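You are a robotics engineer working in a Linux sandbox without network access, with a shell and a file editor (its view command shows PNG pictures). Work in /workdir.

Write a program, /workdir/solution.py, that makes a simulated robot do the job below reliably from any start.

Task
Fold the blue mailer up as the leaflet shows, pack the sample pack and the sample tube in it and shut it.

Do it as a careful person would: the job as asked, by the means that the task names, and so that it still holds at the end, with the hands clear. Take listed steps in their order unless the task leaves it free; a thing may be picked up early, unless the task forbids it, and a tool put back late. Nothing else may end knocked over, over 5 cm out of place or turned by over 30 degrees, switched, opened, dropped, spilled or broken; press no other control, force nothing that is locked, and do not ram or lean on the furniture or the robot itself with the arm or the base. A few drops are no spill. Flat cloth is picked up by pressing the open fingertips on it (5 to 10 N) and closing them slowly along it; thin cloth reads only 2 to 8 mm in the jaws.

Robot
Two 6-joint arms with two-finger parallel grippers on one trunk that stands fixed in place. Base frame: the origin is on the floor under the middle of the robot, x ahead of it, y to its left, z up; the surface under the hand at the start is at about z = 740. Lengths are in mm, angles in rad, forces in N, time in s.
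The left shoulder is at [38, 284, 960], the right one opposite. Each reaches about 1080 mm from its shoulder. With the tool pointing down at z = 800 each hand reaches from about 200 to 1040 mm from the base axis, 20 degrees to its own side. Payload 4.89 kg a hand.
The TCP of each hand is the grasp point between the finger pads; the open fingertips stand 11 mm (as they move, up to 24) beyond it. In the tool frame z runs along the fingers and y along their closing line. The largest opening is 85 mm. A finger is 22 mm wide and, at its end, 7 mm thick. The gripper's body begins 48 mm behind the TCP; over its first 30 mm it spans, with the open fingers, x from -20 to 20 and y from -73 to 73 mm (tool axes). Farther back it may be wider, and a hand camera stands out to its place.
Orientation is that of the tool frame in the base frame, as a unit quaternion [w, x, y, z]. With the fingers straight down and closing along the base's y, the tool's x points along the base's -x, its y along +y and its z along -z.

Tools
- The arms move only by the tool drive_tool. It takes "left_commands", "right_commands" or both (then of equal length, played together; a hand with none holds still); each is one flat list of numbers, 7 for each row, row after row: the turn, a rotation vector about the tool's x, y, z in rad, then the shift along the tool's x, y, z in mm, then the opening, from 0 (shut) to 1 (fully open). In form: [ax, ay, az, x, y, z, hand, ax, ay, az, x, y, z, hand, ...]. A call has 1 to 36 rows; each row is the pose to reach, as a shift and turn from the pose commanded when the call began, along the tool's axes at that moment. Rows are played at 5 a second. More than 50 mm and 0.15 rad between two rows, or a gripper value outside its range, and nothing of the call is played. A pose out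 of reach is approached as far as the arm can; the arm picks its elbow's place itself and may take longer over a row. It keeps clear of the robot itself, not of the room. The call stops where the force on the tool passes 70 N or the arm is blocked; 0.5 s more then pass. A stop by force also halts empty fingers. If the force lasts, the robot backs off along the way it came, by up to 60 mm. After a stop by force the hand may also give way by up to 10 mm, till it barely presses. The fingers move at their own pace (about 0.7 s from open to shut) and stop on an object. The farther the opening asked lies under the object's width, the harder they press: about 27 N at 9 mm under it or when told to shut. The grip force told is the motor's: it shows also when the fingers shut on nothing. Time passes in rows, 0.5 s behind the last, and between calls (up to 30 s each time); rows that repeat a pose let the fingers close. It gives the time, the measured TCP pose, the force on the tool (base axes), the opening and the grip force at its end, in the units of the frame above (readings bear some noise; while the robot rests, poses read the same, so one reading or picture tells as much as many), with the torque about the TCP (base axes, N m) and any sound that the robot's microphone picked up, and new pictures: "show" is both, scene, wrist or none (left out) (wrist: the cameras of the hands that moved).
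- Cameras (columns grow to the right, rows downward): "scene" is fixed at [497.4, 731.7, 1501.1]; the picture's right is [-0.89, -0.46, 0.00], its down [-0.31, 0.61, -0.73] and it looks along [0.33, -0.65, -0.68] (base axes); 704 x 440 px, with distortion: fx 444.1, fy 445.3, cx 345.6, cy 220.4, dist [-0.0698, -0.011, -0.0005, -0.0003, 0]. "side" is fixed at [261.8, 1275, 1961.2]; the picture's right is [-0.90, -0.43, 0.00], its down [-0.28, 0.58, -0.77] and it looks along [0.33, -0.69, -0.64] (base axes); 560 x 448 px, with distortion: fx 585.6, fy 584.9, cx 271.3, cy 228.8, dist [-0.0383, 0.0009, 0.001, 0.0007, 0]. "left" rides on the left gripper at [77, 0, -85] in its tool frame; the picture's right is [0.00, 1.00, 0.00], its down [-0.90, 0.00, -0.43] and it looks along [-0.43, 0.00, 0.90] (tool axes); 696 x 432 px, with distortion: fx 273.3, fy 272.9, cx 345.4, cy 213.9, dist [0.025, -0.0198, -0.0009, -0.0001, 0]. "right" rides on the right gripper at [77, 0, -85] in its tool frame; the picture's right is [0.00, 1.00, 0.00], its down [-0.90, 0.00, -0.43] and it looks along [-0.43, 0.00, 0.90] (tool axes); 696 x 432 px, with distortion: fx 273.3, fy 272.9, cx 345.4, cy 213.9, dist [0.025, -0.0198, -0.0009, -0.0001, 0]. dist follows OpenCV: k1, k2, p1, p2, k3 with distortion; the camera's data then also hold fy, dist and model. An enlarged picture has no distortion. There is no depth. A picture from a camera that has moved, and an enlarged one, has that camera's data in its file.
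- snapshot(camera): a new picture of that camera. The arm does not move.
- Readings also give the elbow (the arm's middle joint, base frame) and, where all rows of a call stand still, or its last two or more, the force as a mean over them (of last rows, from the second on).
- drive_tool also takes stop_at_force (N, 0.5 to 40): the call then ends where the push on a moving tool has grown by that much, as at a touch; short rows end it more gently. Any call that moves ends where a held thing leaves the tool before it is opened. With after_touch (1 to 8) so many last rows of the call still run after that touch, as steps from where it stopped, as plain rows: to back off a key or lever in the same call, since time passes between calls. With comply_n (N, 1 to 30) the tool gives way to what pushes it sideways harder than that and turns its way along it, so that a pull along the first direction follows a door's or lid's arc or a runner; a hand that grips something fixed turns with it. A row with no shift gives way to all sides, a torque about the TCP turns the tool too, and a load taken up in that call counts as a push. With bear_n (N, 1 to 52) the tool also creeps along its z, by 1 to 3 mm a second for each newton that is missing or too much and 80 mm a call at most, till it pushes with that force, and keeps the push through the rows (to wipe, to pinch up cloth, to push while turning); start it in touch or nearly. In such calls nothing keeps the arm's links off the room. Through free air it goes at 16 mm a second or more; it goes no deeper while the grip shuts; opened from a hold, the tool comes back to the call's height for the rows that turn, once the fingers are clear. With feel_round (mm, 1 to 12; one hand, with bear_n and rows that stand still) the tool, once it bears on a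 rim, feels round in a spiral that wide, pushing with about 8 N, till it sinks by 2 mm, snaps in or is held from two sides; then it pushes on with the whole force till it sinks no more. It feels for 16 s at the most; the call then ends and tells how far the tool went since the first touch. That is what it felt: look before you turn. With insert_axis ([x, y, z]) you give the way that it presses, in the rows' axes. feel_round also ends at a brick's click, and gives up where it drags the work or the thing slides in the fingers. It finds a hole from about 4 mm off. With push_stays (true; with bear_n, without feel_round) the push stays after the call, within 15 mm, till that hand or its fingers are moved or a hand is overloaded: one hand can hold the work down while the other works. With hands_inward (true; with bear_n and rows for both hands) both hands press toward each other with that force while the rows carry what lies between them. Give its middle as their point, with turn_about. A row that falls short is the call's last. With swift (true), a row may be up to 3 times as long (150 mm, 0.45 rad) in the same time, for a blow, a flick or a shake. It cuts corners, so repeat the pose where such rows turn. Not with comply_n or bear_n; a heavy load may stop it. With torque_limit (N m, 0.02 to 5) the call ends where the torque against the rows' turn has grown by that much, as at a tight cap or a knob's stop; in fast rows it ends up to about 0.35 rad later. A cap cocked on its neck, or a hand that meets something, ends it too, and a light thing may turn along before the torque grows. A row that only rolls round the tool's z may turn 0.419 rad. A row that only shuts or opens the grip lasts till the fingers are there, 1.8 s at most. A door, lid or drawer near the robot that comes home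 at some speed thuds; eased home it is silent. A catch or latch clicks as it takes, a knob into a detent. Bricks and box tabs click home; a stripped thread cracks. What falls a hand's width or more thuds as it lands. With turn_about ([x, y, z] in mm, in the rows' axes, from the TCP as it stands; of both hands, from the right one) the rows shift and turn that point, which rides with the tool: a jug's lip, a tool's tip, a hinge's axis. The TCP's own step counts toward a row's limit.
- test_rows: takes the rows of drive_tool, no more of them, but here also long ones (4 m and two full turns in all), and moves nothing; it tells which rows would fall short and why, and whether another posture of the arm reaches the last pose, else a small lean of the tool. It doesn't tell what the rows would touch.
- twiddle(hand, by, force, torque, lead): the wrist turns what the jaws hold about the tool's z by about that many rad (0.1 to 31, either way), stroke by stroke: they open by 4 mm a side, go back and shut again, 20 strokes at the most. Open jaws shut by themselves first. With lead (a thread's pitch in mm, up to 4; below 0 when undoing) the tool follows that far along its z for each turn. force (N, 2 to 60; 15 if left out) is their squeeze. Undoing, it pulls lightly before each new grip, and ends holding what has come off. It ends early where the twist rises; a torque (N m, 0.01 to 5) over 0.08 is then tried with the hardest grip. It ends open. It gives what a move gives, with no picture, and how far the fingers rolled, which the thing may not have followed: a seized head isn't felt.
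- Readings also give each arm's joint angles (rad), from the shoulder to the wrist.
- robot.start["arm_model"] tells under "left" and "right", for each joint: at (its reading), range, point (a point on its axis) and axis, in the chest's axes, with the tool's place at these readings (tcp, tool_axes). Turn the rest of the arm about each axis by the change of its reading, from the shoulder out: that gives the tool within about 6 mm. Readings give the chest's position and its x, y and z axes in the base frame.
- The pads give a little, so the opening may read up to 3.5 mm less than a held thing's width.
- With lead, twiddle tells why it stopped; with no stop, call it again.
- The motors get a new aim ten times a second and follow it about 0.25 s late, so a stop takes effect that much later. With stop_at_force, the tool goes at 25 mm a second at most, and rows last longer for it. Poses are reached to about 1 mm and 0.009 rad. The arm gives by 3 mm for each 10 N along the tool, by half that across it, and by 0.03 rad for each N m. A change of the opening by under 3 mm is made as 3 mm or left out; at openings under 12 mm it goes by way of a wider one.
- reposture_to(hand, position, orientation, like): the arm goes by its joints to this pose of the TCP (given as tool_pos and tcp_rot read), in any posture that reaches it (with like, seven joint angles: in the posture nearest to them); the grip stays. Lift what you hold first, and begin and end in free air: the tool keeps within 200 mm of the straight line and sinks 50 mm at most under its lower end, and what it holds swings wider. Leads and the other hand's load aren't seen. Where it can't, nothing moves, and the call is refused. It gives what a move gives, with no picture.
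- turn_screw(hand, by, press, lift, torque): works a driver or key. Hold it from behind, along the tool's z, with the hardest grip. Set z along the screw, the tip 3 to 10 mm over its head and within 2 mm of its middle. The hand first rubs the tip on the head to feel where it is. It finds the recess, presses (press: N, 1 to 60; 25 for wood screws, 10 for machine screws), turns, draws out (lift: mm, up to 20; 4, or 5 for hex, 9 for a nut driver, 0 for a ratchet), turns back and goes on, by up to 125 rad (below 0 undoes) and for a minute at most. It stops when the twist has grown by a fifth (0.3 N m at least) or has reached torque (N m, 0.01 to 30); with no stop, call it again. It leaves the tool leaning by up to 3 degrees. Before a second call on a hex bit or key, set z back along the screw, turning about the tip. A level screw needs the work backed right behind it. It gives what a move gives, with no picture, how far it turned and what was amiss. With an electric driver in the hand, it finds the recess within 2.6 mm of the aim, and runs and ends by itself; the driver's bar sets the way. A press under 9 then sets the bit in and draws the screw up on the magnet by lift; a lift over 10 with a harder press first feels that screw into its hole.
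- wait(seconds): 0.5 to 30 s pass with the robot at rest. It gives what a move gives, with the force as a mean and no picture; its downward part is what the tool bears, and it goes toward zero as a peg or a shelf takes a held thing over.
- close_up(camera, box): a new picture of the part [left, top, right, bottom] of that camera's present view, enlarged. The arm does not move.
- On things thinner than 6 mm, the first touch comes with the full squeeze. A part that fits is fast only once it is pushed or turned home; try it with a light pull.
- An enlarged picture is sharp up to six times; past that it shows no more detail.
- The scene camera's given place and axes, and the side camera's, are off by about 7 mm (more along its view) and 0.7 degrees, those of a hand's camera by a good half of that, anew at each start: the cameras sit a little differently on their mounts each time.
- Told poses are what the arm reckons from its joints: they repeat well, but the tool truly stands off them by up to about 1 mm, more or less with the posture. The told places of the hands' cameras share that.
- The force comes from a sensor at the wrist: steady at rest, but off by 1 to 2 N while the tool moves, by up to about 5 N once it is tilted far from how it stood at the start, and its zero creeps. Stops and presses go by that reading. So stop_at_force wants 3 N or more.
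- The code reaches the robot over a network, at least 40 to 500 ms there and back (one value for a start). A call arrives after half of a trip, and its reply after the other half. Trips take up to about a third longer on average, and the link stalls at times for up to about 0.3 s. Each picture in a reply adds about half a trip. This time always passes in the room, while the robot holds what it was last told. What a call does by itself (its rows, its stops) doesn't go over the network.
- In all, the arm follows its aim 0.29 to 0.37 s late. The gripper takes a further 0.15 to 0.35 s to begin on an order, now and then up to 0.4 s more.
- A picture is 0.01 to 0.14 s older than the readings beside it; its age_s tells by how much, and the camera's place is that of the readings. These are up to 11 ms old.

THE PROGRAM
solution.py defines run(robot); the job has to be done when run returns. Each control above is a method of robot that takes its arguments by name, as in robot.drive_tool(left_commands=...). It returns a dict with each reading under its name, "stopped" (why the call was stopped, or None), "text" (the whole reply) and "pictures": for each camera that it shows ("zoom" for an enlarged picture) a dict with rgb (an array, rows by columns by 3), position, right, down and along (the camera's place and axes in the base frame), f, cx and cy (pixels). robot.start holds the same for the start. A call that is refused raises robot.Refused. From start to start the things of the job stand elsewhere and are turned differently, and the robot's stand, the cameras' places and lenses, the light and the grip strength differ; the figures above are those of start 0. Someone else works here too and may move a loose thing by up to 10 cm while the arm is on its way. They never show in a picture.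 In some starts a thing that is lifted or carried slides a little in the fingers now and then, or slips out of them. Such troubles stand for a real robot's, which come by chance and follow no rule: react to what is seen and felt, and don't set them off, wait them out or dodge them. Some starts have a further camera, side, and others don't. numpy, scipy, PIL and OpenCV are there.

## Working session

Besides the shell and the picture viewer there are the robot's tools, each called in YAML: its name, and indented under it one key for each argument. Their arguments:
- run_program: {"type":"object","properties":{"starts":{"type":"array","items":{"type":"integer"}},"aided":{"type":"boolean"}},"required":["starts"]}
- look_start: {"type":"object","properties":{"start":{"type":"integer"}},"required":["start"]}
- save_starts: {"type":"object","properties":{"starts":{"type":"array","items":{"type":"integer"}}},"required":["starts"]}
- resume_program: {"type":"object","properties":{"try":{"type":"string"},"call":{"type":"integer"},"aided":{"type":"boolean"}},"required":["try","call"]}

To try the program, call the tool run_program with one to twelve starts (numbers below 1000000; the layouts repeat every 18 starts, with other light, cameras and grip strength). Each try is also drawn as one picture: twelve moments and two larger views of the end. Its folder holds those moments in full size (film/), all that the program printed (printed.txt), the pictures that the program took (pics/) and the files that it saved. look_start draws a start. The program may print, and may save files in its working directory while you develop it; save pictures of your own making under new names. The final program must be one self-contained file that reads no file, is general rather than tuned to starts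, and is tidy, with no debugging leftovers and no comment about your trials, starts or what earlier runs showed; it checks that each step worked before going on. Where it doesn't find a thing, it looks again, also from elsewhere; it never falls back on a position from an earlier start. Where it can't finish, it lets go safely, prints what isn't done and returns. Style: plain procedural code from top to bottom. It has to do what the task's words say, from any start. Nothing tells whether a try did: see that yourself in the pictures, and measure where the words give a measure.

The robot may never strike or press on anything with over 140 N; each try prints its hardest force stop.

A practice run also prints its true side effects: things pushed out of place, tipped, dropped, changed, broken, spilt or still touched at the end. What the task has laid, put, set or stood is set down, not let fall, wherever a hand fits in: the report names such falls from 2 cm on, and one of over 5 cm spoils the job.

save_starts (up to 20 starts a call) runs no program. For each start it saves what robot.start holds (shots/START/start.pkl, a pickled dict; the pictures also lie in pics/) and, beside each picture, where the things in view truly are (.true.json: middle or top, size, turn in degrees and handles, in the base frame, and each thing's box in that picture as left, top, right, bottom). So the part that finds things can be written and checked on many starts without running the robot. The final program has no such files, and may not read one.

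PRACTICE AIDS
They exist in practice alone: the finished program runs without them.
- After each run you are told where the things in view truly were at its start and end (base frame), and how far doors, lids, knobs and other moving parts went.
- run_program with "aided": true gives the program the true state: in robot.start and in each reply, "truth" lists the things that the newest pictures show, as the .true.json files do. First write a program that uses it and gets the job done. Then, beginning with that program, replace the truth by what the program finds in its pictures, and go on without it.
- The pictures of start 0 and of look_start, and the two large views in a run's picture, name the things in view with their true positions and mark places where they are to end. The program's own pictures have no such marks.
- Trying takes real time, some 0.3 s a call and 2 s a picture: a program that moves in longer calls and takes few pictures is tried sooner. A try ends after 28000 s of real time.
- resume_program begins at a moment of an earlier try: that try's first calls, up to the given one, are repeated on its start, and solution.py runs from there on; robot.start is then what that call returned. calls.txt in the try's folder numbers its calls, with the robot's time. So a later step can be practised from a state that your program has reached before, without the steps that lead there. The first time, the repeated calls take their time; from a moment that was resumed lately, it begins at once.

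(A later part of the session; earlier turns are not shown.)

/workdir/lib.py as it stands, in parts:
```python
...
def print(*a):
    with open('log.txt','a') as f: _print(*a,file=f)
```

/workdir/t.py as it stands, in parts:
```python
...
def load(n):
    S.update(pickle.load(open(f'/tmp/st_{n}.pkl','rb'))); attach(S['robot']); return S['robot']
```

```bash
cd /workdir && cat lib.py real.py solution.py
```

```text
import numpy as np, json, pickle, re
from scipy.spatial.transform import Rotation as Rot
S = {}
def quat_R(q): return Rot.from_quat([q[1],q[2],q[3],q[0]]).as_matrix()
def R_quat(R):
    q=Rot.from_matrix(R).as_quat(); return [float(q[3]),float(q[0]),float(q[1]),float(q[2])]
def unit(v):
    v=np.asarray(v,float); return v/np.linalg.norm(v)
def rot(axis,deg): return Rot.from_rotvec(unit(axis)*np.radians(deg)).as_matrix()
def frame(z,x):
    z=unit(z); x=np.asarray(x,float); x=unit(x-z*(x@z)); return np.column_stack([x,np.cross(z,x),z])
def tip_len(w):
    return 11+np.sqrt(57.5**2-(37-(85.4-w)/2)**2)-44
def init(robot):
    S['robot']=robot; S['last']=robot.start; S['n']=0
    for h in ('left','right'):
        sync(h); S[h+'_w']=min(85.,robot.start[h+'_opening'])
        if S[h+'_w']<2: S[h+'_w']=0.
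def sync(h):
    r=S['last']; S[h]=(np.array(r[h+'_tool_pos'],float),quat_R(r[h+'_tcp_rot']))
def pose(h): return (S[h][0].copy(),S[h][1].copy(),S[h+'_w'])
def nrows(a,b,step,turn):
    d=np.linalg.norm(b[0]-a[0]); t=Rot.from_matrix(a[1].T@b[1]).magnitude()
    return max(1,int(np.ceil(max(d/step,t/turn)-1e-6)))
def between(a,b,f):
    return (a[0]+(b[0]-a[0])*f, a[1]@Rot.from_rotvec(Rot.from_matrix(a[1].T@b[1]).as_rotvec()*f).as_matrix(), b[2])
def go(left=None,right=None,step=40.,turn=0.14,show='none',**kw):
    paths={h:(p if isinstance(p,list) else [p]) for h,p in (('left',left),('right',right)) if p is not None}
    n=max(len(p) for p in paths.values())
    for h in paths: paths[h]=[pose(h)]+paths[h]+[paths[h][-1]]*(n-len(paths[h]))
    rows={h:[] for h in paths}
    for i in range(n):
        k=max(nrows(p[i],p[i+1],step,turn) for p in paths.values())
        for h,p in paths.items(): rows[h]+=[between(p[i],p[i+1],(j+1)/k) for j in range(k)]
    total=len(next(iter(rows.values())))
    for a in range(0,total,36):
        args={}; aim={h:pose(h) for h in('left','right')}
        for h in rows:
            p0,R0=S[h]; flat=[]
            for p,R,w in rows[h][a:a+36]:
                flat+=list(Rot.from_matrix(R0.T@R).as_rotvec())+list(R0.T@(p-p0))+[min(1,max(0,w/85))]
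            args[h+'_commands']=[float(v) for v in flat]
        r=S['robot'].drive_tool(show=show if a+36>=total else 'none',**args,**kw); S['last']=r; S['n']+=1
        for h in rows:
            p,R,w=rows[h][a:a+36][-1]; S[h]=(p,R); S[h+'_w']=w
        if r['stopped']:
            print('  STOP',r['stopped'][:110]); sync('left'); sync('right')
            if 'held thing' in r['stopped']:
                k=a+int(re.search(r'row (\d+)',r['stopped'])[1])-1
                return go(**{h:rows[h][k:] if h in rows else aim[h] for h in aim},step=50,turn=.149,show=show,**kw)
            if 'stop_at_force' not in kw: raise RuntimeError(r['stopped'])
            break
    return r
def report(tag=''):
    r=S['last']; s=f"[{S['n']}] t={r['time_s']} {tag}"
    for h in ('left','right'):
        if h+'_tool_pos' in r:
            e=np.array(r[h+'_tool_pos'])-S[h][0]
            s+=f" | {h[0]} p={r[h+'_tool_pos']} e={np.round(e,1).tolist()} F={r[h+'_wrist_force']} w={r[h+'_opening']}"
    print(s)
def save(name,obj): pickle.dump(obj,open(name,'wb'))
def truth(name='blue mailer'):
    for t in S['last'].get('truth',[]):
        if t['name']==name or t['name']=='blue mailer '+name: return t
def angles(tag=''):
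    tr=S['last'].get('truth',[]); m=truth()
    sh=lambda n:''.join(w[0] for w in n.replace('blue mailer ','').split())
    print('   ',tag,(m['centre'],m['yaw'],m['tilt']) if m else None,' '.join(f"{sh(t['name'])}={t['now']:.0f}" for t in sorted(tr,key=lambda t:t['name']) if 'now' in t and abs(t['now'])>0.5))
def set_frame(c,yaw):
    a=np.radians(yaw); S['M']=np.array([[np.cos(a),-np.sin(a),0],[np.sin(a),np.cos(a),0],[0,0,1]]); S['O']=np.array([c[0],c[1],740.])
def true_frame():
    m=truth(); c=np.array(m['centre'][:2],float); num=0; den=0
    for t in S['last']['truth']:
        if 'pivot' in t:
            q={'left outer wall':(-103.2,0),'right outer wall':(103.2,0),'front wall':(0,-61.4),'back wall':(0,61.4)}.get(t['name'][12:])
            if q is not None:
                d=np.array(t['pivot'][:2])-c; num+=q[0]*d[1]-q[1]*d[0]; den+=q[0]*d[0]+q[1]*d[1]
    y=np.degrees(np.arctan2(num,den)) if den or num else m['yaw']
    y=m['yaw']+np.clip((y-m['yaw']+180)%360-180,-.5,.5)
    set_frame(c,y)
def tip(p,z=(0,0,-1),x=(0,-1,0),w=0):
    R=S['M']@frame(z,x); return (S['O']+S['M']@np.array(p,float)-R[:,2]*tip_len(w),R,w)
def where(h):
    r=S['last']; R=quat_R(r[h+'_tcp_rot']); P=np.array(r[h+'_tool_pos'])+R[:,2]*tip_len(max(0,r[h+'_opening']))
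    return S['M'].T@(P-S['O'])
def rep(tag='',hands=('left','right')):
    r=S['last']; s=f"[{S['n']}] t={r['time_s']} {tag}"
    for h in hands:
        e=S['M'].T@(np.array(r[h+'_tool_pos'])-S[h][0])
        s+=f" | {h[0]} tip={np.round(where(h),1).tolist()} e={np.round(e,1).tolist()} F={np.round(S['M'].T@r[h+'_wrist_force'],1).tolist()} w={r[h+'_opening']}"
    print(s)
    for l in r['text'].split('\n'):
        if ':' not in l or not any(l.startswith(k) for k in ('time_s','left_','right_','chest','left joints','right joints')): print('      >',l[:260])
def zoom(cam,P,half=60):
    c=S['robot'].start['pictures'][cam] if 'cams' not in S else S['cams'][cam]
    d=S['O']+S['M']@np.array(P,float)-c['position']; z=d@c['along']
    x=c['f']*(d@c['right'])/z+c['cx']; y=c['f']*(d@c['down'])/z+c['cy']; h=half*c['f']/z
    H,W=c['rgb'].shape[:2]
    r=S['robot'].close_up(camera=cam,box=[int(max(0,x-h*1.6)),int(max(0,y-h)),int(min(W,x+h*1.6)),int(min(H,y+h))]); S['n']+=1
    if 'truth' in r: S['last']['truth']=r['truth']
    return r
_print=print
def print(*a):
    with open('log.txt','a') as f: _print(*a,file=f)
import numpy as np, lib, steps
from lib import S, print
steps.print=print
def sh(n): return ''.join(w[0] for w in n.replace('blue mailer ','').split()).replace('tf','tf') if n!='blue mailer lid' else 'lid'
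def angs():
    tr=S['last'].get('truth',[]); a={sh(t['name']):t['now'] for t in tr if 'now' in t}
    return a
def log(tag,pic=0):
    r=S['last']
    if pic:
        q=S['robot'].snapshot(camera='scene'); S['n']+=1
        if 'truth' in q: r['truth']=q['truth']
    m=lib.truth(); a=angs(); old=S.setdefault('old',{}); ch={k:v for k,v in a.items() if abs(v-old.get(k,0))>1.5}; old.update(ch)
    F=' '.join(f"{h[0]}F={np.round(S['M'].T@r[h+'_wrist_force']).astype(int).tolist()} w={r[h+'_opening']:.0f}" for h in('left','right'))
    e=max(np.linalg.norm(np.array(r[h+'_tool_pos'])-S[h][0]) for h in('left','right'))
    print(f"[{S['n']}] {r['time_s']} {tag}:",(m['centre'][:2],m['yaw'],m['tilt']) if m else None,' '.join(f'{k}={v:.0f}' for k,v in ch.items()),'|',F,f'e={e:.0f}')
    for l in r['text'].split('\n'):
        if l.strip()=='taken': continue
        if 'click' in l or 'sound' in l or ':' not in l or not any(l.startswith(k) for k in ('time_s','left_','right_','chest','left joints','right joints','truth','stops so far')): print('      >',l[:200])
def locate():
    if lib.truth(): lib.true_frame()
def attach(robot):
    lib.init(robot); S['log']=log; S['locate']=locate; locate()
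    ow=robot.wait
    def w(seconds): S['n']+=1; return ow(seconds=seconds)
    steps.wait=lambda t: S.__setitem__('last',w(t))
def zoom(P,half=60,cam='scene'):
    if cam not in S.setdefault('cams',{}):
        S['cams'][cam]=S['robot'].snapshot(camera=cam)['pictures'][cam]; S['n']+=1
    return lib.zoom(cam,P,half)
import pickle, os
_attach=attach
def key(r): return np.r_[r['left_tool_pos'],r['right_tool_pos'],r['time_s']*.5]
def attach(robot):
    _attach(robot); best=None
    if robot.start['time_s']>1 and os.path.exists('/workdir/cmd.pkl'):
        with open('/workdir/cmd.pkl','rb') as f:
            while True:
                try: k,c=pickle.load(f)
                except Exception: break
                d=np.linalg.norm(k-key(robot.start))
                if best is None or d<=best[0]: best=(d,c)
        if best and best[0]<1.2: S.update(best[1]); print('restored',round(best[0],2))
        else: print('NOT restored')
    og=lib.go
    def go(*a,**k):
        r=og(*a,**k)
        with open('/workdir/cmd.pkl','ab') as f: f.write(pickle.dumps((key(r),{n:S[n] for n in ('left','right','left_w','right_w')})))
        return r
    steps.go=go
import sys
sys.path.insert(0,'/workdir')
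import real
from steps import *
def run(robot):
    real.attach(robot); log('start',1); locate()
    real.print([k for k in robot.start.keys()])
    l=pose('left'); move(-1,up(l,110)); lib.sync('left')
    T=lambda z: G((-97,-4,z),(0,0,-1),(0,-1,0),0)
    move(-1,[T(120),T(72)]); log('above',1)
    for z in (64,61,58,55): move(-1,T(z)); log(f'press {z}')
    wait(3); log('waited'); move(-1,T(120)); log('off',1)
    press(1,pose('right'),5)
    p=lid_push(68); move(-1,[G((-220,0,200),(.6,.2,-.7),(0,-1,0)),shift(p,(-80,0,0)),p,lid_push(92)]); log('nudged',1)
    move(-1,[lid_push(78),shift(lid_push(78),(-80,0,0)),G((-220,0,200),(.6,.2,-.7),(0,-1,0))]); log('free',1)
    Fr=lambda v: G((-40,v,52),(.2,.5,-.8),(0,-1,0),0,n=(0,1,0))
    move(-1,[up(Fr(-90),60),Fr(-90),Fr(-62.5)]); log('front nudged',1); move(-1,[Fr(-90),up(Fr(-90),70),T(120),T(72)]); log('above',1)
    for z in (64,61,58,55): move(-1,T(z)); log(f'press {z}')
    real.print(S['last']['text'])
    move(-1,T(120)); log('off',1); real.zoom((-100,0,40),70)
```

```bash
cd /workdir && cat steps.py
```

```text
import numpy as np
import lib
from lib import S, go, pose, frame, unit, tip_len, rot, set_frame
HAND={-1:'left',1:'right'}
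A=lambda *v: np.array(v,float)
cs=lambda d:(np.cos(np.radians(d)),np.sin(np.radians(d)))
def G(P,z,x,w=0,n=None,back=0,dy=0):
    """pose with the fingertip (or the point `back` behind it) at P; with n, its side that faces n touches P"""
    R=frame(z,x); P=np.array(P,float)+R[:,2]*back-R[:,1]*dy
    if n is not None: n=unit(n); P=P-n*(11*abs(n@R[:,0])+(w/2+(6.5 if back<7 else 12.5))*abs(n@R[:,1]))
    R=S['M']@R; return (S['O']+S['M']@P-R[:,2]*tip_len(w),R,w)
def up(p,dz): return (p[0]+[0,0,dz],p[1],p[2])
def shift(p,d): return (p[0]+S['M']@np.array(d,float),p[1],p[2])
def move(s,path,other=None,**kw):
    k={HAND[s]:path}
    if other is not None: k[HAND[-s]]=other
    return go(**k,**kw)
def wait(t): S['last']=S['robot'].wait(seconds=t)
def press(s,p,depth=7): move(s,up(p,-depth),step=8)
def hold_pose(u,v,z,x,w): return G((u,v,3),z,x,w,n=(0,0,-1))
PARK=lambda s: G((s*230,-60,200),(-s*.2,0,-1),(0,-1,0),0)
def lever(s,u,r,th,v0):
    c,sn=cs(th); n=A(0,sn,c); z=A(-s*.25,.87,-.42)
    return G(A(u,v0-r*c,1.5+r*sn)-1.5*n,z,(0,0,-1),0,n=n,back=np.interp(th,(15,35),(6,0)))
def crease_back():
    H=hold_pose(-20,98,(-.1,-.1,-1),(1,1,0),50)
    L=lambda th: lever(-1,-25,174,th,61.4)
    move(1,[up(H,120),up(H,12)],[shift(L(0),(0,-45,80)),shift(L(0),(0,-45,-12))]); press(1,H); log('T1 hold')
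    move(-1,[shift(L(0),(0,0,-10))]+[L(t) for t in range(0,71,10)],step=30); log('T1 up',1)
    move(-1,[L(t) for t in range(60,-1,-15)]+[shift(L(0),(0,-5,-10)),shift(L(0),(0,-50,-10))]); log('T1 down')
def lid_push(th):
    c,sn=cs(th); d=A(0,c,sn); n=A(0,-sn,c); z=A(.8,np.interp(th,(25,90,135),(.3,0,.15)),-.58)
    return G(A(-87.5,61.4,1.5)+200*d-1.5*n,z,-d,0,n=n,back=16)
def back_wall(top=134):
    H=hold_pose(0,-28,(0,.76,-.65),(0,-1,0),70); p=lid_push(16)
    q=pose('right'); far=shift(p,(-75,-20,10))
    move(1,[up(q,60),shift(up(H,90),(40,0,0)),shift(up(H,70),(30,0,0)),up(H,12)],[up(pose('left'),60),G((-200,-100,170),(.5,.5,-.7),(0,-1,0)),up(far,60),far]); press(1,H); locate(); log('back hold',1)
    move(-1,[p]+[lid_push(t) for t in list(range(28,top-5,12))+[top]],step=35); log('back over',1); wait(7)
    move(-1,[lid_push(t) for t in (120,105,90,75,66)]+[shift(lid_push(66),(-70,0,0))]); log('back free')
def front_wall(top=138):
    H=hold_pose(15,18,(0,0,-1),(0,-1,0),70)
    def L(th):
        c,sn=cs(th); n=A(0,sn,c); z=A(.4,.87,-np.interp(th,(20,120),(.42,.9)))
        return G(A(-30,-61.4-51*c,1.5+51*sn)-1.5*n,z,(0,0,-1),0,n=n,back=np.interp(th,(15,35),(6,0)))
    q=pose('right')
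    move(1,[up(q,30),up(H,60),up(H,40),up(H,12)],[up(pose('left'),0),G((-220,-80,170),(.5,.5,-.7),(0,-1,0)),shift(L(0),(-20,-60,80)),shift(L(0),(0,-45,-12))]); press(1,H); locate(); log('front hold')
    move(-1,[shift(L(0),(0,0,-10))]+[L(t) for t in list(range(0,top-5,15))+[top]],step=20); log('front over',1); wait(7)
    move(-1,[L(t) for t in (115,95,75,62)]+[shift(L(62),(0,-30,20))]); log('front free')
def ear_push(s,f,e,wall=82):
    """s: side, f: -1 front / +1 back wall, e: the ear's angle"""
    cw,sw=cs(wall); c,sn=cs(e); sv=A(0,f*cw,sw); nv=A(0,-f*sw,cw); av=A(s,0,0)
    d=av*c+nv*sn; n=nv*c-av*sn; ca,sa=cs(np.interp(e,(0,70,165),(-8,0,38))); z=A(-s*ca,f*sa,-np.interp(e,(70,165),(1.1,1.5)))
    return G(A(s*100,f*61.4,1.5)+17*sv+43*d-1.5*n,z,(0,0,-1),0,n=n)
def ears(s,top=163):
    H=hold_pose(-s*15,-4,(s*.25,0,-1),(-s,0,0),36); q=pose(HAND[-s]); o=pose(HAND[s])
    E=lambda f,e: ear_push(s,f,e)
    st=lambda f: shift(E(f,0),(0,f*26,0))
    move(-s,[up(q,max(0,850-q[0][2])),up(H,110),up(H,12)],[up(o,max(0,850-o[0][2])),shift(st(-1),(s*50,0,100)),shift(st(-1),(s*50,0,30))]); press(-s,H); locate()
    for f in (-1,1):
        move(s,[shift(st(f),(s*50,0,30)),st(f)]+[E(f,e) for e in list(range(0,top-5,20))+[top]],step=25); log(f'ear {s} {f}',1); wait(4)
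        move(s,[E(f,e) for e in (140,115,90,70)]+[shift(E(f,70),(s*60,0,30))]); log('free')
def lifted(h,z=900):
    p=pose(h); return up(p,max(0,z-p[0][2]))
def slide(d,wall=86):
    c,sn=cs(wall); sv=A(0,-c,sn); P=lambda r,w: G(A(30,-61.4,1.5)+r*sv,-sv,(1,0,0),w)
    move(1,[lifted('right'),P(110,36),P(42,36)],[lifted('left'),PARK(-1)]); move(1,[P(42,0)]*2); log('pinch')
    move(1,shift(P(42,0),d),step=25); move(1,[shift(P(42,30),d)]*2); move(1,shift(P(120,30),d)); log('slid')
def both(f,**kw): return go(left=f(-1),right=f(1),**kw)
def fork(s,u,v,z,e,w):
    c,sn=cs(e); return G(A(s*u,v,z)+A(-s*sn,0,c)*w/2,(-s*c,0,-sn),(0,-1,0),w)
def flap(s,th,ab,w,r=38,v=-6):
    """grip on the inner wall: outer wall at th, inner wall at ab degrees"""
    P=A(103.2,1.5)+63.2*A(*cs(th))+6.6*A(*cs((th+ab)/2))+r*A(*cs(ab)); c,sn=cs(ab)
    return G((s*P[0],v,P[1]),(-s*c,0,-sn),(0,-1,0),w)
def side_crease(s):
    F=lambda *a: fork(s,*a); P=lambda *a: flap(s,*a)
    def arc(th,v): c,sn=cs(th); return F(103.2+112*c+3*sn,v,1.5+112*sn-3*c,36,36)
    H=hold_pose(-s*25,12,(s*.25,0,-1),(-s,0,0),24)
    move(-s,[lifted(HAND[-s]),up(H,110),up(H,12)],[lifted(HAND[s]),F(260,-45,70,45,36),F(260,-45,-2,36,36)]); press(-s,H); locate()
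    move(s,[F(245,-45,-12,36,36),F(220,-45,-12,36,36),arc(5,-45),arc(15,-35),arc(25,-10),arc(36,-6)],step=15); log('chain up')
    move(s,[P(36,36,16),P(36,36,0),P(36,36,0),P(36,36,0)]); log('gripped')
    move(s,[P(t,t,0) for t in (50,65,78,89)]); log('wall up',1)
    q=pose(HAND[-s]); move(-s,[(q[0]+[0,0,20],q[1],34),up(q,100),G((-s*300,-40,190),(s*.3,0,-1),(-s,0,0),85)])
    move(s,[P(t,a,0) for t,a in ((75,105),(58,120),(42,132),(28,138),(15,138))]); log('bent',1); wait(6)
    move(s,[P(t,a,0) for t,a in ((28,130),(42,120))]); log('eased'); move(s,[P(42,120,30)]*2); move(s,P(42,120,30,110)); log('creased')
def side_close(s,pull):
    F=lambda *a: fork(s,*a)
    def arc(th,v=-8): c,sn=cs(th); return F(103.2+50*c+1.5*sn,v,1.5+50*sn-1.5*c,np.interp(th,(20,90),(34,42)),85)
    start=[lifted(HAND[s]),F(200,-8,110,60,85),F(200,-8,30,34,85),F(165,-8,8,34,85)]
    if pull:
        H=lambda z,w: G((-s*98,0,z),(0,0,-1),(-s,0,0),w)
        move(-s,[lifted(HAND[-s]),H(110,85),H(76,85)],start)
        move(-s,H(64,85),step=5); log('touch')
        for z,w in ((61,74),(58,66),(55.5,60)): move(-s,H(z,w))
        log('pulled',1)
    else:
        H=hold_pose(-s*25,12,(s*.25,0,-1),(-s,0,0),24)
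        move(-s,[lifted(HAND[-s]),up(H,110),up(H,12)],start); press(-s,H)
    locate()
    move(s,[arc(t) for t in (20,40,55,70,82,90)],step=12); log('outer up',1)
    for z,e,w in ((50,46,66),(50,54,50),(47,66,42)): move(s,[F(104.7,-8,z,e,w)]*2)
    log('over',1)
    move(s,[F(104.7,-8,38,78,42),F(104.7,-8,20,90,42)],step=8); log('inner down')
    for w in (30,20,11): move(s,F(104.7,-8,18,90,w))
    move(s,[G((s*99.9,-8,17),(0,0,-1),(0,-1,0),0)]*3); log('pinched'); print('   w',S['last'][HAND[s]+'_opening'])
    move(s,[G((s*99.9,-8,17),(0,0,-1),(0,-1,0),30)]*2); move(s,G((s*99.9,-8,110),(0,0,-1),(0,-1,0),30),up(pose(HAND[-s]),40)); log('side free',1)
def cage(c,yaw,dg):
    """dg=1: left finger in the back corner, right one in the front corner"""
    c0=S['O'][:2].copy(); y0=np.degrees(np.arctan2(S['M'][1,0],S['M'][0,0]))
    K=lambda s,o,z: G((s*(170.5+o),-s*dg*(70+o),z),(0,0,-1),(s,0,0),0)
    both(lambda s:[lifted(HAND[s]),K(s,10,110),K(s,10,12)]); both(lambda s:[K(s,10,.8),K(s,0,.8)],step=6); log('caged')
    P={-1:[],1:[]}
    for f in np.linspace(0,1,9)[1:]:
        set_frame(c0+(np.array(c)-c0)*f,y0+(yaw-y0)*f)
        for s in P: P[s].append(K(s,0,.8))
    both(lambda s:P[s],step=16,turn=.06); both(lambda s:[K(s,5,2),K(s,8,40),K(s,8,110)]); log('moved')
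def locate(): S['locate']()
def log(tag,pic=0): S['log'](tag,pic)
def deep(s,th,t1,w,g=1.8,v=0):
    P=A(103.2,1.5)+63.2*A(*cs(th))+g*A(*cs(th+t1)); c,sn=cs(th+t1)
    return G((s*P[0],v,P[1]),(-s*c,0,-sn),(0,-1,0),w)
def side_crease(s,v0=-48):
    F=lambda *a: fork(s,*a); P=lambda *a: deep(s,*a)
    def arc(th,v,r=112): c,sn=cs(th); return F(103.2+r*c+3*sn,v,1.5+r*sn-3*c,36,36)
    H=hold_pose(-s*40,8,(0,0,-1),(0,-1,0),24)
    move(-s,[lifted(HAND[-s]),up(H,110),up(H,12)],[lifted(HAND[s]),F(260,v0,70,45,36),F(260,v0,-2,36,36)]); press(-s,H); locate()
    move(s,[F(245,v0,-12,36,36),F(220,v0,-12,36,36),arc(5,v0),arc(15,-42),arc(25,-15),arc(36,0)],step=15); log('chain up')
    move(s,[P(36,0,13,45)]*2); move(s,P(36,0,13),step=15); log('deep',1)
    move(s,[P(36,0,0)]*2); log('gripped')
    move(s,[P(t,0,0) for t in (50,65,78,89)]); log('wall up',1)
    q=pose(HAND[-s]); move(-s,[(q[0]+[0,0,20],q[1],34),up(q,100),G((-s*300,-40,190),(s*.3,0,-1),(0,-1,0),85)])
    move(s,[P(t,a,0) for t,a in ((75,25),(62,50),(52,75),(42,98))]); log('bent',1); wait(5)
    move(s,[P(t,a,0) for t,a in ((44,75),(46,58))]); log('eased'); move(s,[P(46,58,30)]*2); move(s,P(46,58,30,100)); log('creased',1)
def ear_pull(s):
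    H=lambda v,z,w: G((s*98,v,z),(0,0,-1),(s,0,0),w)
    move(s,[lifted(HAND[s]),H(-4,130,85),H(-4,76,85)])
    move(s,H(-4,64,85),step=5); log('touch')
    for v,z,w in ((-7,61,74),(-9,58,66),(-10,55.5,60)): move(s,H(v,z,w))
    log('pulled',1)
def side_close(s):
    F=lambda *a: fork(s,*a); v=-6
    def arc(th): c,sn=cs(th); return F(103.2+50*c+1.5*sn,v,1.5+50*sn-1.5*c,np.interp(th,(20,90),(34,42)),85)
    move(s,[lifted(HAND[s]),F(215,v,110,60,85),F(215,v,40,34,85),F(165,v,18,34,85)]); locate()
    move(s,[arc(t) for t in (35,45,55,70,82,90)],step=12); log('outer up',1)
    for z,e,w in ((50,46,62),(50,54,46),(49,66,36)): move(s,[F(104.7,v,z,e,w)]*2); log('over')
    move(s,[F(104.7,v,44,78,32),F(104.7,v,36,90,28)],step=8); log('inner down',1)
    move(s,[F(104.7,v,24,90,29),F(104.7,v,13,90,30)],step=8); log('low',1)
def side_lock(s):
    F=lambda *a: fork(s,*a); v=-4
    for z,w in ((13,24),(13,18),(13,14),(13,10.3)): move(s,[F(104.7,v,z,90,w)]*2); log('close')
    wait(1); log('pinched',1)
def side_close(s,hold=1):
    F=lambda *a: fork(s,*a); v=-4
    def arc(th): c,sn=cs(th); return F(103.2+54*c+1.5*sn,v,1.5+54*sn-1.5*c,34,85)
    start=[lifted(HAND[s]),F(225,v,110,60,85),F(225,v,40,34,85),F(170,v,22,34,85)]
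    if hold:
        H=hold_pose(-s*45,-4,(0,0,-1),(0,-1,0),24); move(-s,[lifted(HAND[-s]),up(H,130),up(H,12)],start); press(-s,H)
    else: move(s,start)
    locate()
    move(s,[arc(t) for t in (35,45,55,70,82,90)],step=12); log('outer up')
    for z,e,w in ((54,34,52),(53,50,43),(52,66,37)): move(s,[F(104.7,v,z,e,w)]*2); log('over',1)
    move(s,[F(104.7,v,46,80,32),F(104.7,v,36,90,28)],step=8); log('inner down',1)
    move(s,[F(104.7,v,24,90,29),F(104.7,v,13,90,30)],step=8); log('low',1)
def side_lock(s):
    F=lambda *a: fork(s,*a); v=-4
    for z,w in ((13,24),(13,18),(13,14),(13,10.3)): move(s,[F(104.7,v,z,90,w)]*2); log('close')
    wait(2); log('pinched',1)
    T=lambda u,z,w: G((s*u,v,z),(0,0,-1),(0,-1,0),w)
    move(s,[T(99.6,13,24)]*2); move(s,T(99.6,85,24)); log('open',1); move(s,[T(97,85,0)]*2); move(s,T(97,70,0)); move(s,T(97,56,0),step=4); log('pressed'); move(s,T(97,130,0))
def nudge_back(s):
    def P(th):
        c,sn=cs(th); d=A(0,c,sn); n=A(0,-sn,c); z=A(-s*.8,np.interp(th,(25,90,135),(.3,0,.15)),-.58)
        return G(A(s*87.5,61.4,1.5)+200*d-1.5*n,z,-d,0,n=n,back=16)
    H=hold_pose(-s*45,-4,(0,0,-1),(0,-1,0),24); far=shift(P(64),(s*90,0,0))
    move(-s,[lifted(HAND[-s]),up(H,130),up(H,12)],[lifted(HAND[s],930),G((s*230,40,220),(-s*.6,.2,-.7),(0,-1,0)),far]); press(-s,H)
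    move(s,[P(64),P(76),P(91),P(80),shift(P(80),(s*90,0,0)),G((s*230,20,200),(-s*.6,.2,-.7),(0,-1,0),85)],step=30); log('nudged',1)
def rim(s,v=-8): return G((s*104.7,v,66.2)+A(s*3.7,0,-1.5),(-s*.374,0,-.927),(s,0,0),40)
def rim_hold(s,other=None):
    H=rim(s); move(s,[lifted(HAND[s]),up(shift(H,(s*30,0,0)),70),up(H,8)],other); press(s,H,8)
def wing_push(s,e):
    c,sn=cs(e); d=A(s*c,-sn,0); n=A(-s*sn,-c,0); ca,sa=cs(np.interp(e,(0,70,165),(-8,0,42))); z=A(-s*ca,sa,-np.interp(e,(70,165),(.8,1.0)))
    return G(A(s*92,61.4,130)+42*d-1.5*n,z,(0,0,-1),0,n=n)
def wing(s,top=163):
    st=shift(wing_push(s,0),(0,16,0))
    rim_hold(-s,[lifted(HAND[s]),shift(st,(s*70,-30,50)),shift(st,(s*50,0,30))]); locate()
    move(s,[st]+[wing_push(s,e) for e in list(range(0,top-5,20))+[top]],step=25); log(f'wing {s}',1); wait(3)
    move(s,[wing_push(s,e) for e in (140,115,90,70)]+[shift(wing_push(s,70),(s*60,0,30))]); log('free')
def tuck_grip(s,lam,tau,w,d=22,u=25):
    dl=A(0,-np.sin(np.radians(lam)),np.cos(np.radians(lam))); dt=A(0,-np.sin(np.radians(lam+tau)),np.cos(np.radians(lam+tau)))
    return G(A(s*u,61.4,64.5)+119.6*dl+d*dt,-dt*.9+A(-s*.42,0,0),(s,0,0),w)
def tuck(s):
    P=lambda *a: tuck_grip(s,*a)
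    rim_hold(-s,[lifted(HAND[s],1010),P(0,0,30,80),P(0,0,30,80)]); locate()
    move(s,P(0,0,30)); move(s,[P(0,0,0)]*2); log('tuck gripped')
    move(s,[P(-2,t,0) for t in (20,40,60,80,96)]); log('tuck bent',1)
    move(s,[P(-1,t,0) for t in (75,52)]); move(s,[P(-1,52,30)]*2); move(s,P(-1,52,30,90)); log('tuck free',1)
def lid_fork(s,lam,tau,w,e,d=34,u=-10):
    dl=A(0,-np.sin(np.radians(lam)),np.cos(np.radians(lam))); c,sn=cs(lam+tau); dt=A(0,-sn,c); n=A(0,c,sn)
    B=A(s*u,61.4,64.5)+119.6*dl+d*dt+1.5*n; ce,se=cs(e); z=A(0,se,-ce); y=A(0,ce,se)
    B=B+n*6.5*max(0,y@n)
    return G(B+y*w/2,z,(s,0,0),w)
def shut(s):
    P=lambda *a: lid_fork(s,*a)
    move(s,[up(P(0,45,48,0),50),up(P(0,45,48,0),8)]); log('above')
    for a in ((2,55,48,0),(5,70,48,0),(10,85,48,0),(20,95,48,0),(35,102,46,5),(48,107,43,14),(57,109,42,22),(63,109,42,28),(68,107,43,31)): move(s,P(*a),step=10); log(f'{a}',a[0] in (20,48,63,68))
    def Q(lam,w):
        c,sn=cs(lam); ce,se=cs(31); y=A(0,ce,se); return G(A(-s*10,61.4,64.5)+88*A(0,-sn,c)+1.5*A(0,c,sn)-y*w/2,(0,se,-ce),(s,0,0),w)
    move(s,[Q(69,50),Q(71,62),Q(76,66),Q(83,66),Q(90,66),Q(93,66)],step=8); log('shut',1); wait(3)
    move(s,up(shift(Q(90,66),(0,-15,0)),100)); log('let go',1)
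```

```bash
cd /workdir && cat t.py a0.py a1.py a3.py vis.py kin.py; ls runs pics | head -80; cat runs/024_start16/log.txt | cut -c1-250
```

```text
import sys, pickle, numpy as np, mysim, lib, steps
from lib import S
lib.print=print
VIEW=dict(az=215,el=25)
def attach(r):
    S['robot']=r
    def locate(): st=S['last']['state']; lib.set_frame(st['c'],st['yaw'])
    def log(tag,pic=0):
        st=S['last']['state']; print(f"{S['last']['time_s']} {tag}: c={np.round(st['c'][:2]).tolist()} y={st['yaw']:.1f} t={st['tilt']:.0f}",' '.join(f'{k}={v:.0f}' for k,v in st['ang'].items() if abs(v-S.setdefault('old',{}).get(k,0))>1.5),'|',r.notes())
        S['old'].update({k:v for k,v in st['ang'].items() if abs(v-S['old'].get(k,0))>1.5})
        if pic: r.snap(tag,**VIEW)
    S['locate']=locate; S['log']=log
def new(**kw):
    r=mysim.Robot(**kw); lib.init(r); attach(r); S['locate'](); return r
def save(n): pickle.dump({k:v for k,v in S.items() if k not in('locate','log')},open(f'/tmp/st_{n}.pkl','wb'))
def load(n):
    S.update(pickle.load(open(f'/tmp/st_{n}.pkl','rb'))); attach(S['robot']); return S['robot']
from t import *
from steps import *
r=load('walls'); VIEW.update(az=180,el=10,half=200,at=np.array([0,0,70]))
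ears(-1); ears(1); locate(); slide((0,611-S['O'][0],0)); locate(); side_crease(-1); locate(); side_crease(1); locate(); slide((0,660-S['O'][0],0)); save('creased'); locate(); side_close(-1); save('low'); side_lock(-1)
from t import *
from steps import *
r=new(); VIEW.update(az=110,el=15,half=260)
try:
    cage((661,0),-90,1); locate()
    crease_back(); back_wall(); front_wall(); save('walls')
finally: r.sheet(cols=2)
from t import *
from steps import *
r=load('creased'); VIEW.update(az=180,el=10,half=200,at=np.array([0,0,70]))
try:
    locate(); nudge_back(-1); side_close(-1,0); side_lock(-1); side_close(1); side_lock(1); save('box')
finally: r.sheet(cols=4)
import numpy as np, cv2, json
def loadpic(path):
    d=json.load(open(path[:-4]+'.json')); d['rgb']=cv2.imread(path)[:,:,::-1].copy()
    for k in ('position','right','down','along'): d[k]=np.array(d[k],float)
    return d
def project(cam,P):
    d=np.asarray(P,float)-cam['position']; z=np.maximum(d@cam['along'],1e-3)
    x=d@cam['right']/z; y=d@cam['down']/z
    if cam.get('dist') is not None:
        k1,k2,p1,p2,k3=cam['dist']; r2=np.minimum(x*x+y*y,2.5); s=1+k1*r2+k2*r2*r2+k3*r2**3
        x,y=x*s+2*p1*x*y+p2*(r2+2*x*x), y*s+p1*(r2+2*y*y)+2*p2*x*y
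    return np.stack([cam['f']*x+cam['cx'],cam.get('fy',cam['f'])*y+cam['cy']],-1)
def ortho(cam,c,yaw,ur,vr,res=2,z=743):
    a=np.radians(yaw); U=np.array([np.cos(a),np.sin(a),0]); V=np.array([-np.sin(a),np.cos(a),0])
    u=np.arange(ur[0],ur[1],1/res); v=np.arange(vr[1],vr[0],-1/res)
    P=np.array([c[0],c[1],z])+u[None,:,None]*U+v[:,None,None]*V
    q=project(cam,P).astype(np.float32)
    return cv2.remap(cam['rgb'],q[...,0],q[...,1],cv2.INTER_CUBIC)
def sheet(paths,out,cols=2,w=None):
    ims=[cv2.imread(p) if isinstance(p,str) else p for p in paths]
    H,W=ims[0].shape[:2]
    if w: H=int(H*w/W); W=w
    ims=[cv2.resize(i,(W,H),interpolation=cv2.INTER_AREA) for i in ims]
    while len(ims)%cols: ims.append(np.zeros_like(ims[0]))
    cv2.imwrite(out,np.vstack([np.hstack(ims[i:i+cols]) for i in range(0,len(ims),cols)]))
import numpy as np
def ik(hand,p,R,flip=1):
    """joint angles (6), link points; None if out of reach"""
    sg=1 if hand=='left' else -1
    B=np.array([60.,420.*sg,960.]); z=R[:,2]; W=p-242*z; d=W-B; r=np.hypot(d[0],d[1])
    if r<140: return None
    az=np.arctan2(d[1],d[0])+sg*np.arcsin(134/r)
    a=np.array([np.cos(az),np.sin(az),0]); n=np.array([-a[1],a[0],0])
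    a5=np.cross(z,n); s5=np.linalg.norm(a5)
    if s5<1e-3: return None
    a5/=s5*flip
    W2=W-100*a5; W1=W2+sg*127*n
    x=(W1-B)@a; h=W1[2]-B[2]; L=np.hypot(x,h)
    slack=817-L
    c=np.clip((L*L-425**2-392**2)/(2*425*392),-1,1); q3=np.arccos(c)
    q2=np.arctan2(x,h)-np.arctan2(392*np.sin(q3),425+392*np.cos(q3))
    E=B+425*(np.sin(q2)*a+np.cos(q2)*np.array([0,0,1.]))
    pitch=np.arctan2(-a5[2],a5@a); q4=q2+q3-pitch
    q5=flip*np.arccos(np.clip(-sg*(z@n),-1,1))
    q6=-sg*np.arctan2(np.cross(-a5,R[:,0])@z,-a5@R[:,0])
    return dict(q=np.array([-sg*az,q2,q3,q4,q5,q6]),slack=slack,B=B,E=E,W1=W1,W2=W2,W=W,n=n*sg,a5=a5,z=z)
def capsules(k,p):
    n=k['n']; z=k['z']
    return [(k['B']-138*n,k['E']-138*n,55),(k['E']-170*n,k['E']+30*n,62),(k['E']-7*n,k['W1'],42),(k['W1']+50*n,k['W2'],42),
            (k['W2']-50*k['a5'],k['W'],42),(k['W']-50*z,p-110*z,40)]
if __name__=='__main__':
    import pickle
    from lib import quat_R
    for s in (0,5,7):
        d=pickle.load(open(f'shots/{s}/start.pkl','rb'))
        for h in ('left','right'):
            k=ik(h,np.array(d[h+'_tool_pos']),quat_R(d[h+'_tcp_rot'])); print(np.round(k['q'],3),d[h+'_joint angles'])
    k=ik('left',np.array([772.2,111.5,1015.7]),quat_R([-0.182,0,0.983,0.002])); print(np.round(k['q'],3),k['slack'],[0.213,1.145,0.059,0.843,1.497,0.199])
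pics:

runs:
002_start17
003_start16
004_start16
005_start16
006_start16
007_start16
008_start16
009_start16
010_start16
011_start16
012_start16
013_start16
014_start16
015_start16
016_start16
017_start16
018_start16
019_start1
019_start10
019_start34
019_start5
020_start16
021_start16
022_start16
023_start16
024_start16
restored 0.24
[1] 271.5 start: ([661.0, -2.0], -90.0, 0) low=90 liw=105 lfe=90 lwt=75 lbe=90 rfe=89 rbe=91 fw=84 bw=84 row=44 rwt=52 | lF=[0, 0, 0] w=30 rF=[1, 0, 3] w=24 e=0
['stopped', 'text', 'time_s', 'left_tool_pos', 'left_tcp_rot', 'left_wrist_force', 'left_moment', 'left_opening', 'left_grasp_force', 'left_joint angles', 'left_elbow', 'right_tool_pos', 'right_tcp_rot', 'right_wrist_force', 'right_moment', 'right_op
[4] 274.5 above: ([661.0, -2.0], -90.0, 0)  | lF=[1, 0, 0] w=0 rF=[1, 0, 3] w=24 e=0
[5] 275.6 press 64: ([661.0, -2.0], -90.0, 0) lwt=78 liw=101 | lF=[0, -2, 6] w=0 rF=[1, 0, 3] w=24 e=2
[6] 276.6 press 61: ([661.0, -2.0], -90.0, 0) lwt=80 liw=99 fw=86 bw=85 | lF=[0, -2, 11] w=0 rF=[1, 1, 3] w=24 e=5
      > heard: click, click
[7] 277.6 press 58: ([661.0, -2.0], -90.0, 0) lwt=86 liw=95 fw=88 bw=88 | lF=[1, -6, 18] w=0 rF=[0, 1, 2] w=24 e=7
[8] 278.6 press 55: ([661.0, -2.0], -90.0, 0) lwt=94 liw=86 | lF=[1, -7, 22] w=0 rF=[0, 1, 2] w=24 e=10
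[8] 282.2 waited: ([661.0, -2.0], -90.0, 0)  | lF=[1, -7, 23] w=0 rF=[0, 1, 2] w=24 e=10
[10] 283.4 off: ([661.0, -2.0], -90.0, 0)  | lF=[0, 0, 0] w=0 rF=[0, 0, 3] w=24 e=0
[13] 289.6 nudged: ([661.0, -2.0], -90.0, 0) bw=90 lid=3 | lF=[-1, 1, -2] w=0 rF=[1, -2, 13] w=24 e=5
[15] 293.6 free: ([661.0, -2.0], -90.0, 0) lid=1 | lF=[0, 1, -1] w=0 rF=[1, -2, 13] w=24 e=5
[17] 296.4 front nudged: ([661.0, -2.0], -90.0, 0) fw=90 | lF=[0, 0, -1] w=0 rF=[1, -3, 14] w=24 e=5
[19] 299.4 above: ([661.0, -2.0], -90.0, 0)  | lF=[0, -1, 0] w=0 rF=[1, -3, 14] w=24 e=5
[20] 300.6 press 64: ([661.0, -2.0], -90.0, 0)  | lF=[-1, -1, 3] w=0 rF=[1, -2, 13] w=24 e=5
[21] 301.6 press 61: ([661.0, -2.0], -90.0, 0)  | lF=[0, -4, 8] w=0 rF=[1, -1, 13] w=24 e=5
[22] 302.6 press 58: ([661.0, -2.0], -90.0, 0)  | lF=[0, -6, 15] w=0 rF=[1, -1, 13] w=24 e=7
[23] 303.5 press 55: ([661.0, -2.0], -90.0, 0)  | lF=[-1, -7, 22] w=0 rF=[1, -1, 12] w=24 e=10
time_s: 303.5
left_tool_pos: [655.9, 94.4, 829.1]
left_tcp_rot: [0.0, -0.003, 1.0, -0.001]
left_wrist_force: [-7.2, 0.5, 21.6]
left_moment: [0.04, 0.17, -0.01]
left_opening: 0.0
left_grasp_force: 16.5
left_joint angles: [0.3, 0.632, 0.0, 1.574, 2.206, 1.569, 0.307]
left_elbow: [297.9, 339.0, 1303.1]
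right_tool_pos: [660.5, -45.3, 766.6]
right_tcp_rot: [0.002, -0.004, 1.0, 0.0]
right_wrist_force: [-0.8, -1.1, 12.3]
right_moment: [0.02, 0.1, -0.02]
right_opening: 24.0
right_grasp_force: 0.3
right_joint angles: [0.367, 0.775, 0.0, 1.506, 2.283, 1.571, 0.358]
right_elbow: [335.1, -307.1, 1263.0]
left joints allow a turn about the tool's z of: [3.316, -2.618]
chest position: [-0.7, -0.1, 960.0]
chest axes: [[1.0, 0.0, 0.0009], [0.0, 1.0, 0.0001], [-0.0009, -0.0001, 1.0]]
[25] 304.7 off: ([661.0, -2.0], -90.0, 0)  | lF=[0, 0, -1] w=0 rF=[1, -2, 13] w=24 e=5
```

View /workdir/start0/pics/000_scene.png

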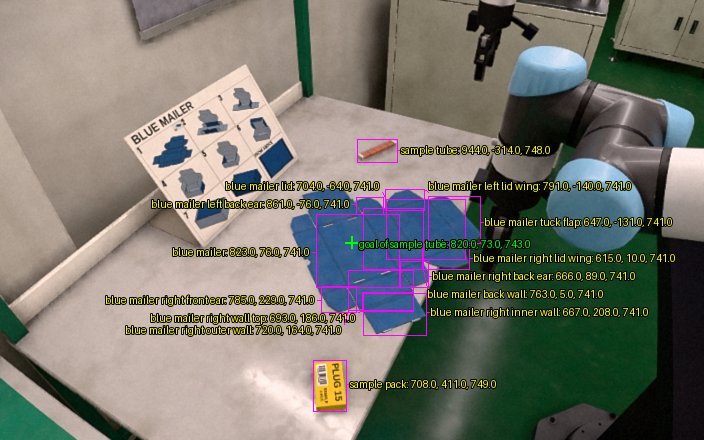

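```bash
cd /workdir && ls runs/024_start16 runs/024_start16/pics runs/024_start16/film; tail -3 runs/024_start16/calls.txt | cut -c1-200; ls shots/16 shots/16/pics; cat shots/16/pics/000_scene.true.json | head -c 3000
```

```text
runs/024_start16:
calls.txt
film
film.png
log.txt
pics
printed.txt
solution.py

runs/024_start16/film:
00_252s.png
01_265s.png
02_272s.png
03_275s.png
04_284s.png
05_290s.png
06_294s.png
07_297s.png
08_300s.png
09_305s.png
10_305s.png
11_305s.png

runs/024_start16/pics:
167_scene.json
167_scene.png
170_scene.json
170_scene.png
177_scene.json
177_scene.png
180_scene.json
180_scene.png
182_scene.json
182_scene.png
184_scene.json
184_scene.png
186_scene.json
186_scene.png
192_scene.json
192_scene.png
193_scene.json
193_scene.png
194_zoom.json
194_zoom.png
157 304.8 s snapshot
158 305.0 s snapshot
159 305.2 s close_up
shots/16:
pics
start.pkl

shots/16/pics:
000_left.json
000_left.png
000_left.true.json
000_right.json
000_right.png
000_right.true.json
000_scene.json
000_scene.png
000_scene.true.json
000_side.json
000_side.png
000_side.true.json
{"time_s": 0.0, "things": [{"name": "blue mailer", "centre": [704.0, 94.0, 741.0], "size": [206.0, 123.0, 3.0], "yaw": -87.0, "tilt": 0, "foot_top_z": [740.0, 743.0], "box": [320, 253, 404, 319]}, {"name": "sample pack", "centre": [906.0, 374.0, 749.0], "size": [85.0, 52.0, 19.0], "yaw": 177.0, "tilt": 0, "foot_top_z": [740.0, 759.0], "box": [187, 314, 239, 350]}, {"name": "blue mailer inside", "top": [708.0, 94.0, 743.0], "size": [162.0, 96.0], "yaw": -87.0}, {"name": "sample tube", "centre": [719.0, -324.0, 748.0], "size": [136.0, 26.0, 17.0], "yaw": -150.0, "tilt": 0, "foot_top_z": [740.0, 757.0], "box": [394, 194, 443, 204]}, {"name": "blue mailer left inner wall", "centre": [691.0, 298.0, 741.0], "handles":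 [[690.0, 321.0, 741.0]], "moves": "turns", "axis": [1.0, 0.06, 0.0], "pivot": [693.0, 267.0, 741.0], "now": 0.0, "shut_open": [90.0, 0.0], "box": [295, 325, 362, 362]}, {"name": "blue mailer left wall top", "centre": [694.0, 263.0, 741.0], "moves": "turns", "axis": [1.0, 0.06, 0.0], "pivot": [694.0, 260.0, 741.0], "now": 0.0, "shut_open": [90.0, 0.0], "box": [307, 323, 363, 341]}, {"name": "blue mailer left outer wall", "centre": [696.0, 229.0, 741.0], "moves": "turns", "axis": [1.0, 0.06, 0.0], "pivot": [698.0, 197.0, 741.0], "now": 0.0, "shut_open": [90.0, 0.0], "box": [306, 305, 375, 340]}, {"name": "blue mailer right inner wall", "centre": [716.0, -110.0, 741.0], "handles": [[718.0, -133.0, 741.0]], "moves": "turns", "axis": [-1.0, -0.06, 0.0], "pivot": [714.0, -79.0, 741.0], "now": 0.0, "shut_open": [90.0, 0.0], "box": [366, 227, 417, 249]}, {"name": "blue mailer right front ear", "centre": [620.0, -39.0, 741.0], "handles": [[625.0, -61.0, 741.0]], "moves": "turns", "axis": [-1.0, -0.06, 0.0], "pivot": [616.0, -12.0, 741.0], "now": -0.0, "shut_open": [90.0, 0.0], "box": [405, 253, 431, 271]}, {"name": "blue mailer left front ear", "centre": [605.0, 215.0, 741.0], "handles": [[607.0, 238.0, 741.0]], "moves": "turns", "axis": [1.0, 0.06, 0.0], "pivot": [604.0, 188.0, 741.0], "now": -0.0, "shut_open": [90.0, 0.0], "box": [368, 318, 404, 342]}, {"name": "blue mailer right wall top", "centre": [714.0, -76.0, 741.0], "moves": "turns", "axis": [-1.0, -0.06, 0.0], "pivot": [714.0, -72.0, 741.0], "now": 0.0, "shut_open": [90.0, 0.0], "box": [365, 239, 412, 251]}, {"name": "blue mailer left back ear", "centre": [788.0, 227.0, 741.0], "handles": [[782.0, 248.0, 741.0]], "moves": "turns", "axis": [1.0, 0.06, 0.0], "pivot": [791.0, 199.0, 741.0], "now": 0.0, "shut_open": [90.0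, 0.0], "box": [289, 297, 319, 320]}, {"name": "blue mailer right outer wall", "centre": [712.0, -41.0, 741.0], "moves": "turns", "axis": [-1.0, -0.06, 0.0], "pivot": [710.0, -9.0, 741.0], "now": 0.0, "shut_open": [90.0, 0.0], "box": [355, 240, 413, 265]}, {"name": "blue mailer left lid wing", "centre": [882.0, 220.0, 741.0], "handles": [[893.0, 244.0, 741.0]], "moves": "turns", "axis": [1.0, 0.06, 0.0], "pivot": [881.0, 197.0, 741.0], "now": 0.0, "shut_open": [90.0, 0.0], "
```

View /workdir/runs/024_start16/pics/194_zoom.png

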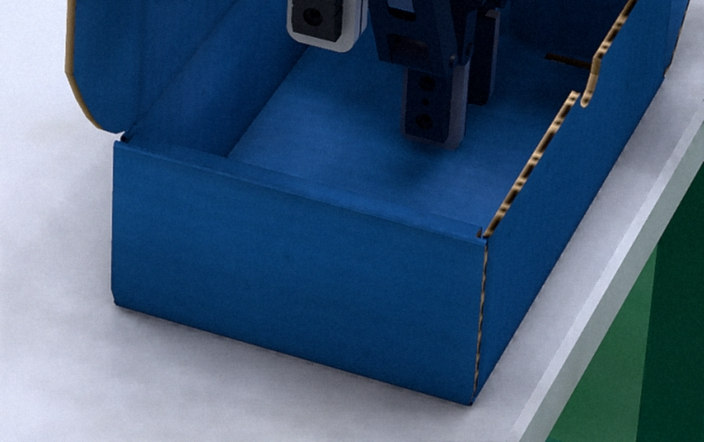

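```bash
cd /workdir && python -c "
import json
for s in (16,):
    d=json.load(open(f'shots/{s}/pics/000_scene.true.json'))
    for t in d['things'][12:]: print(t)
"; cat runs/024_start16/printed.txt | head -40 | cut -c1-400
```

```text
{'name': 'blue mailer right outer wall', 'centre': [712.0, -41.0, 741.0], 'moves': 'turns', 'axis': [-1.0, -0.06, 0.0], 'pivot': [710.0, -9.0, 741.0], 'now': 0.0, 'shut_open': [90.0, 0.0], 'box': [355, 240, 413, 265]}
{'name': 'blue mailer left lid wing', 'centre': [882.0, 220.0, 741.0], 'handles': [[893.0, 244.0, 741.0]], 'moves': 'turns', 'axis': [1.0, 0.06, 0.0], 'pivot': [881.0, 197.0, 741.0], 'now': 0.0, 'shut_open': [90.0, 0.0], 'box': [245, 282, 294, 304]}
{'name': 'blue mailer right back ear', 'centre': [803.0, -28.0, 741.0], 'handles': [[801.0, -50.0, 741.0]], 'moves': 'turns', 'axis': [-1.0, -0.06, 0.0], 'pivot': [804.0, 0.0, 741.0], 'now': 0.0, 'shut_open': [90.0, 0.0], 'box': [333, 238, 361, 254]}
{'name': 'blue mailer front wall', 'centre': [611.0, 88.0, 741.0], 'moves': 'turns', 'axis': [-0.06, 1.0, 0.0], 'pivot': [643.0, 90.0, 741.0], 'now': 0.0, 'shut_open': [90.0, 0.0], 'box': [376, 266, 430, 326]}
```

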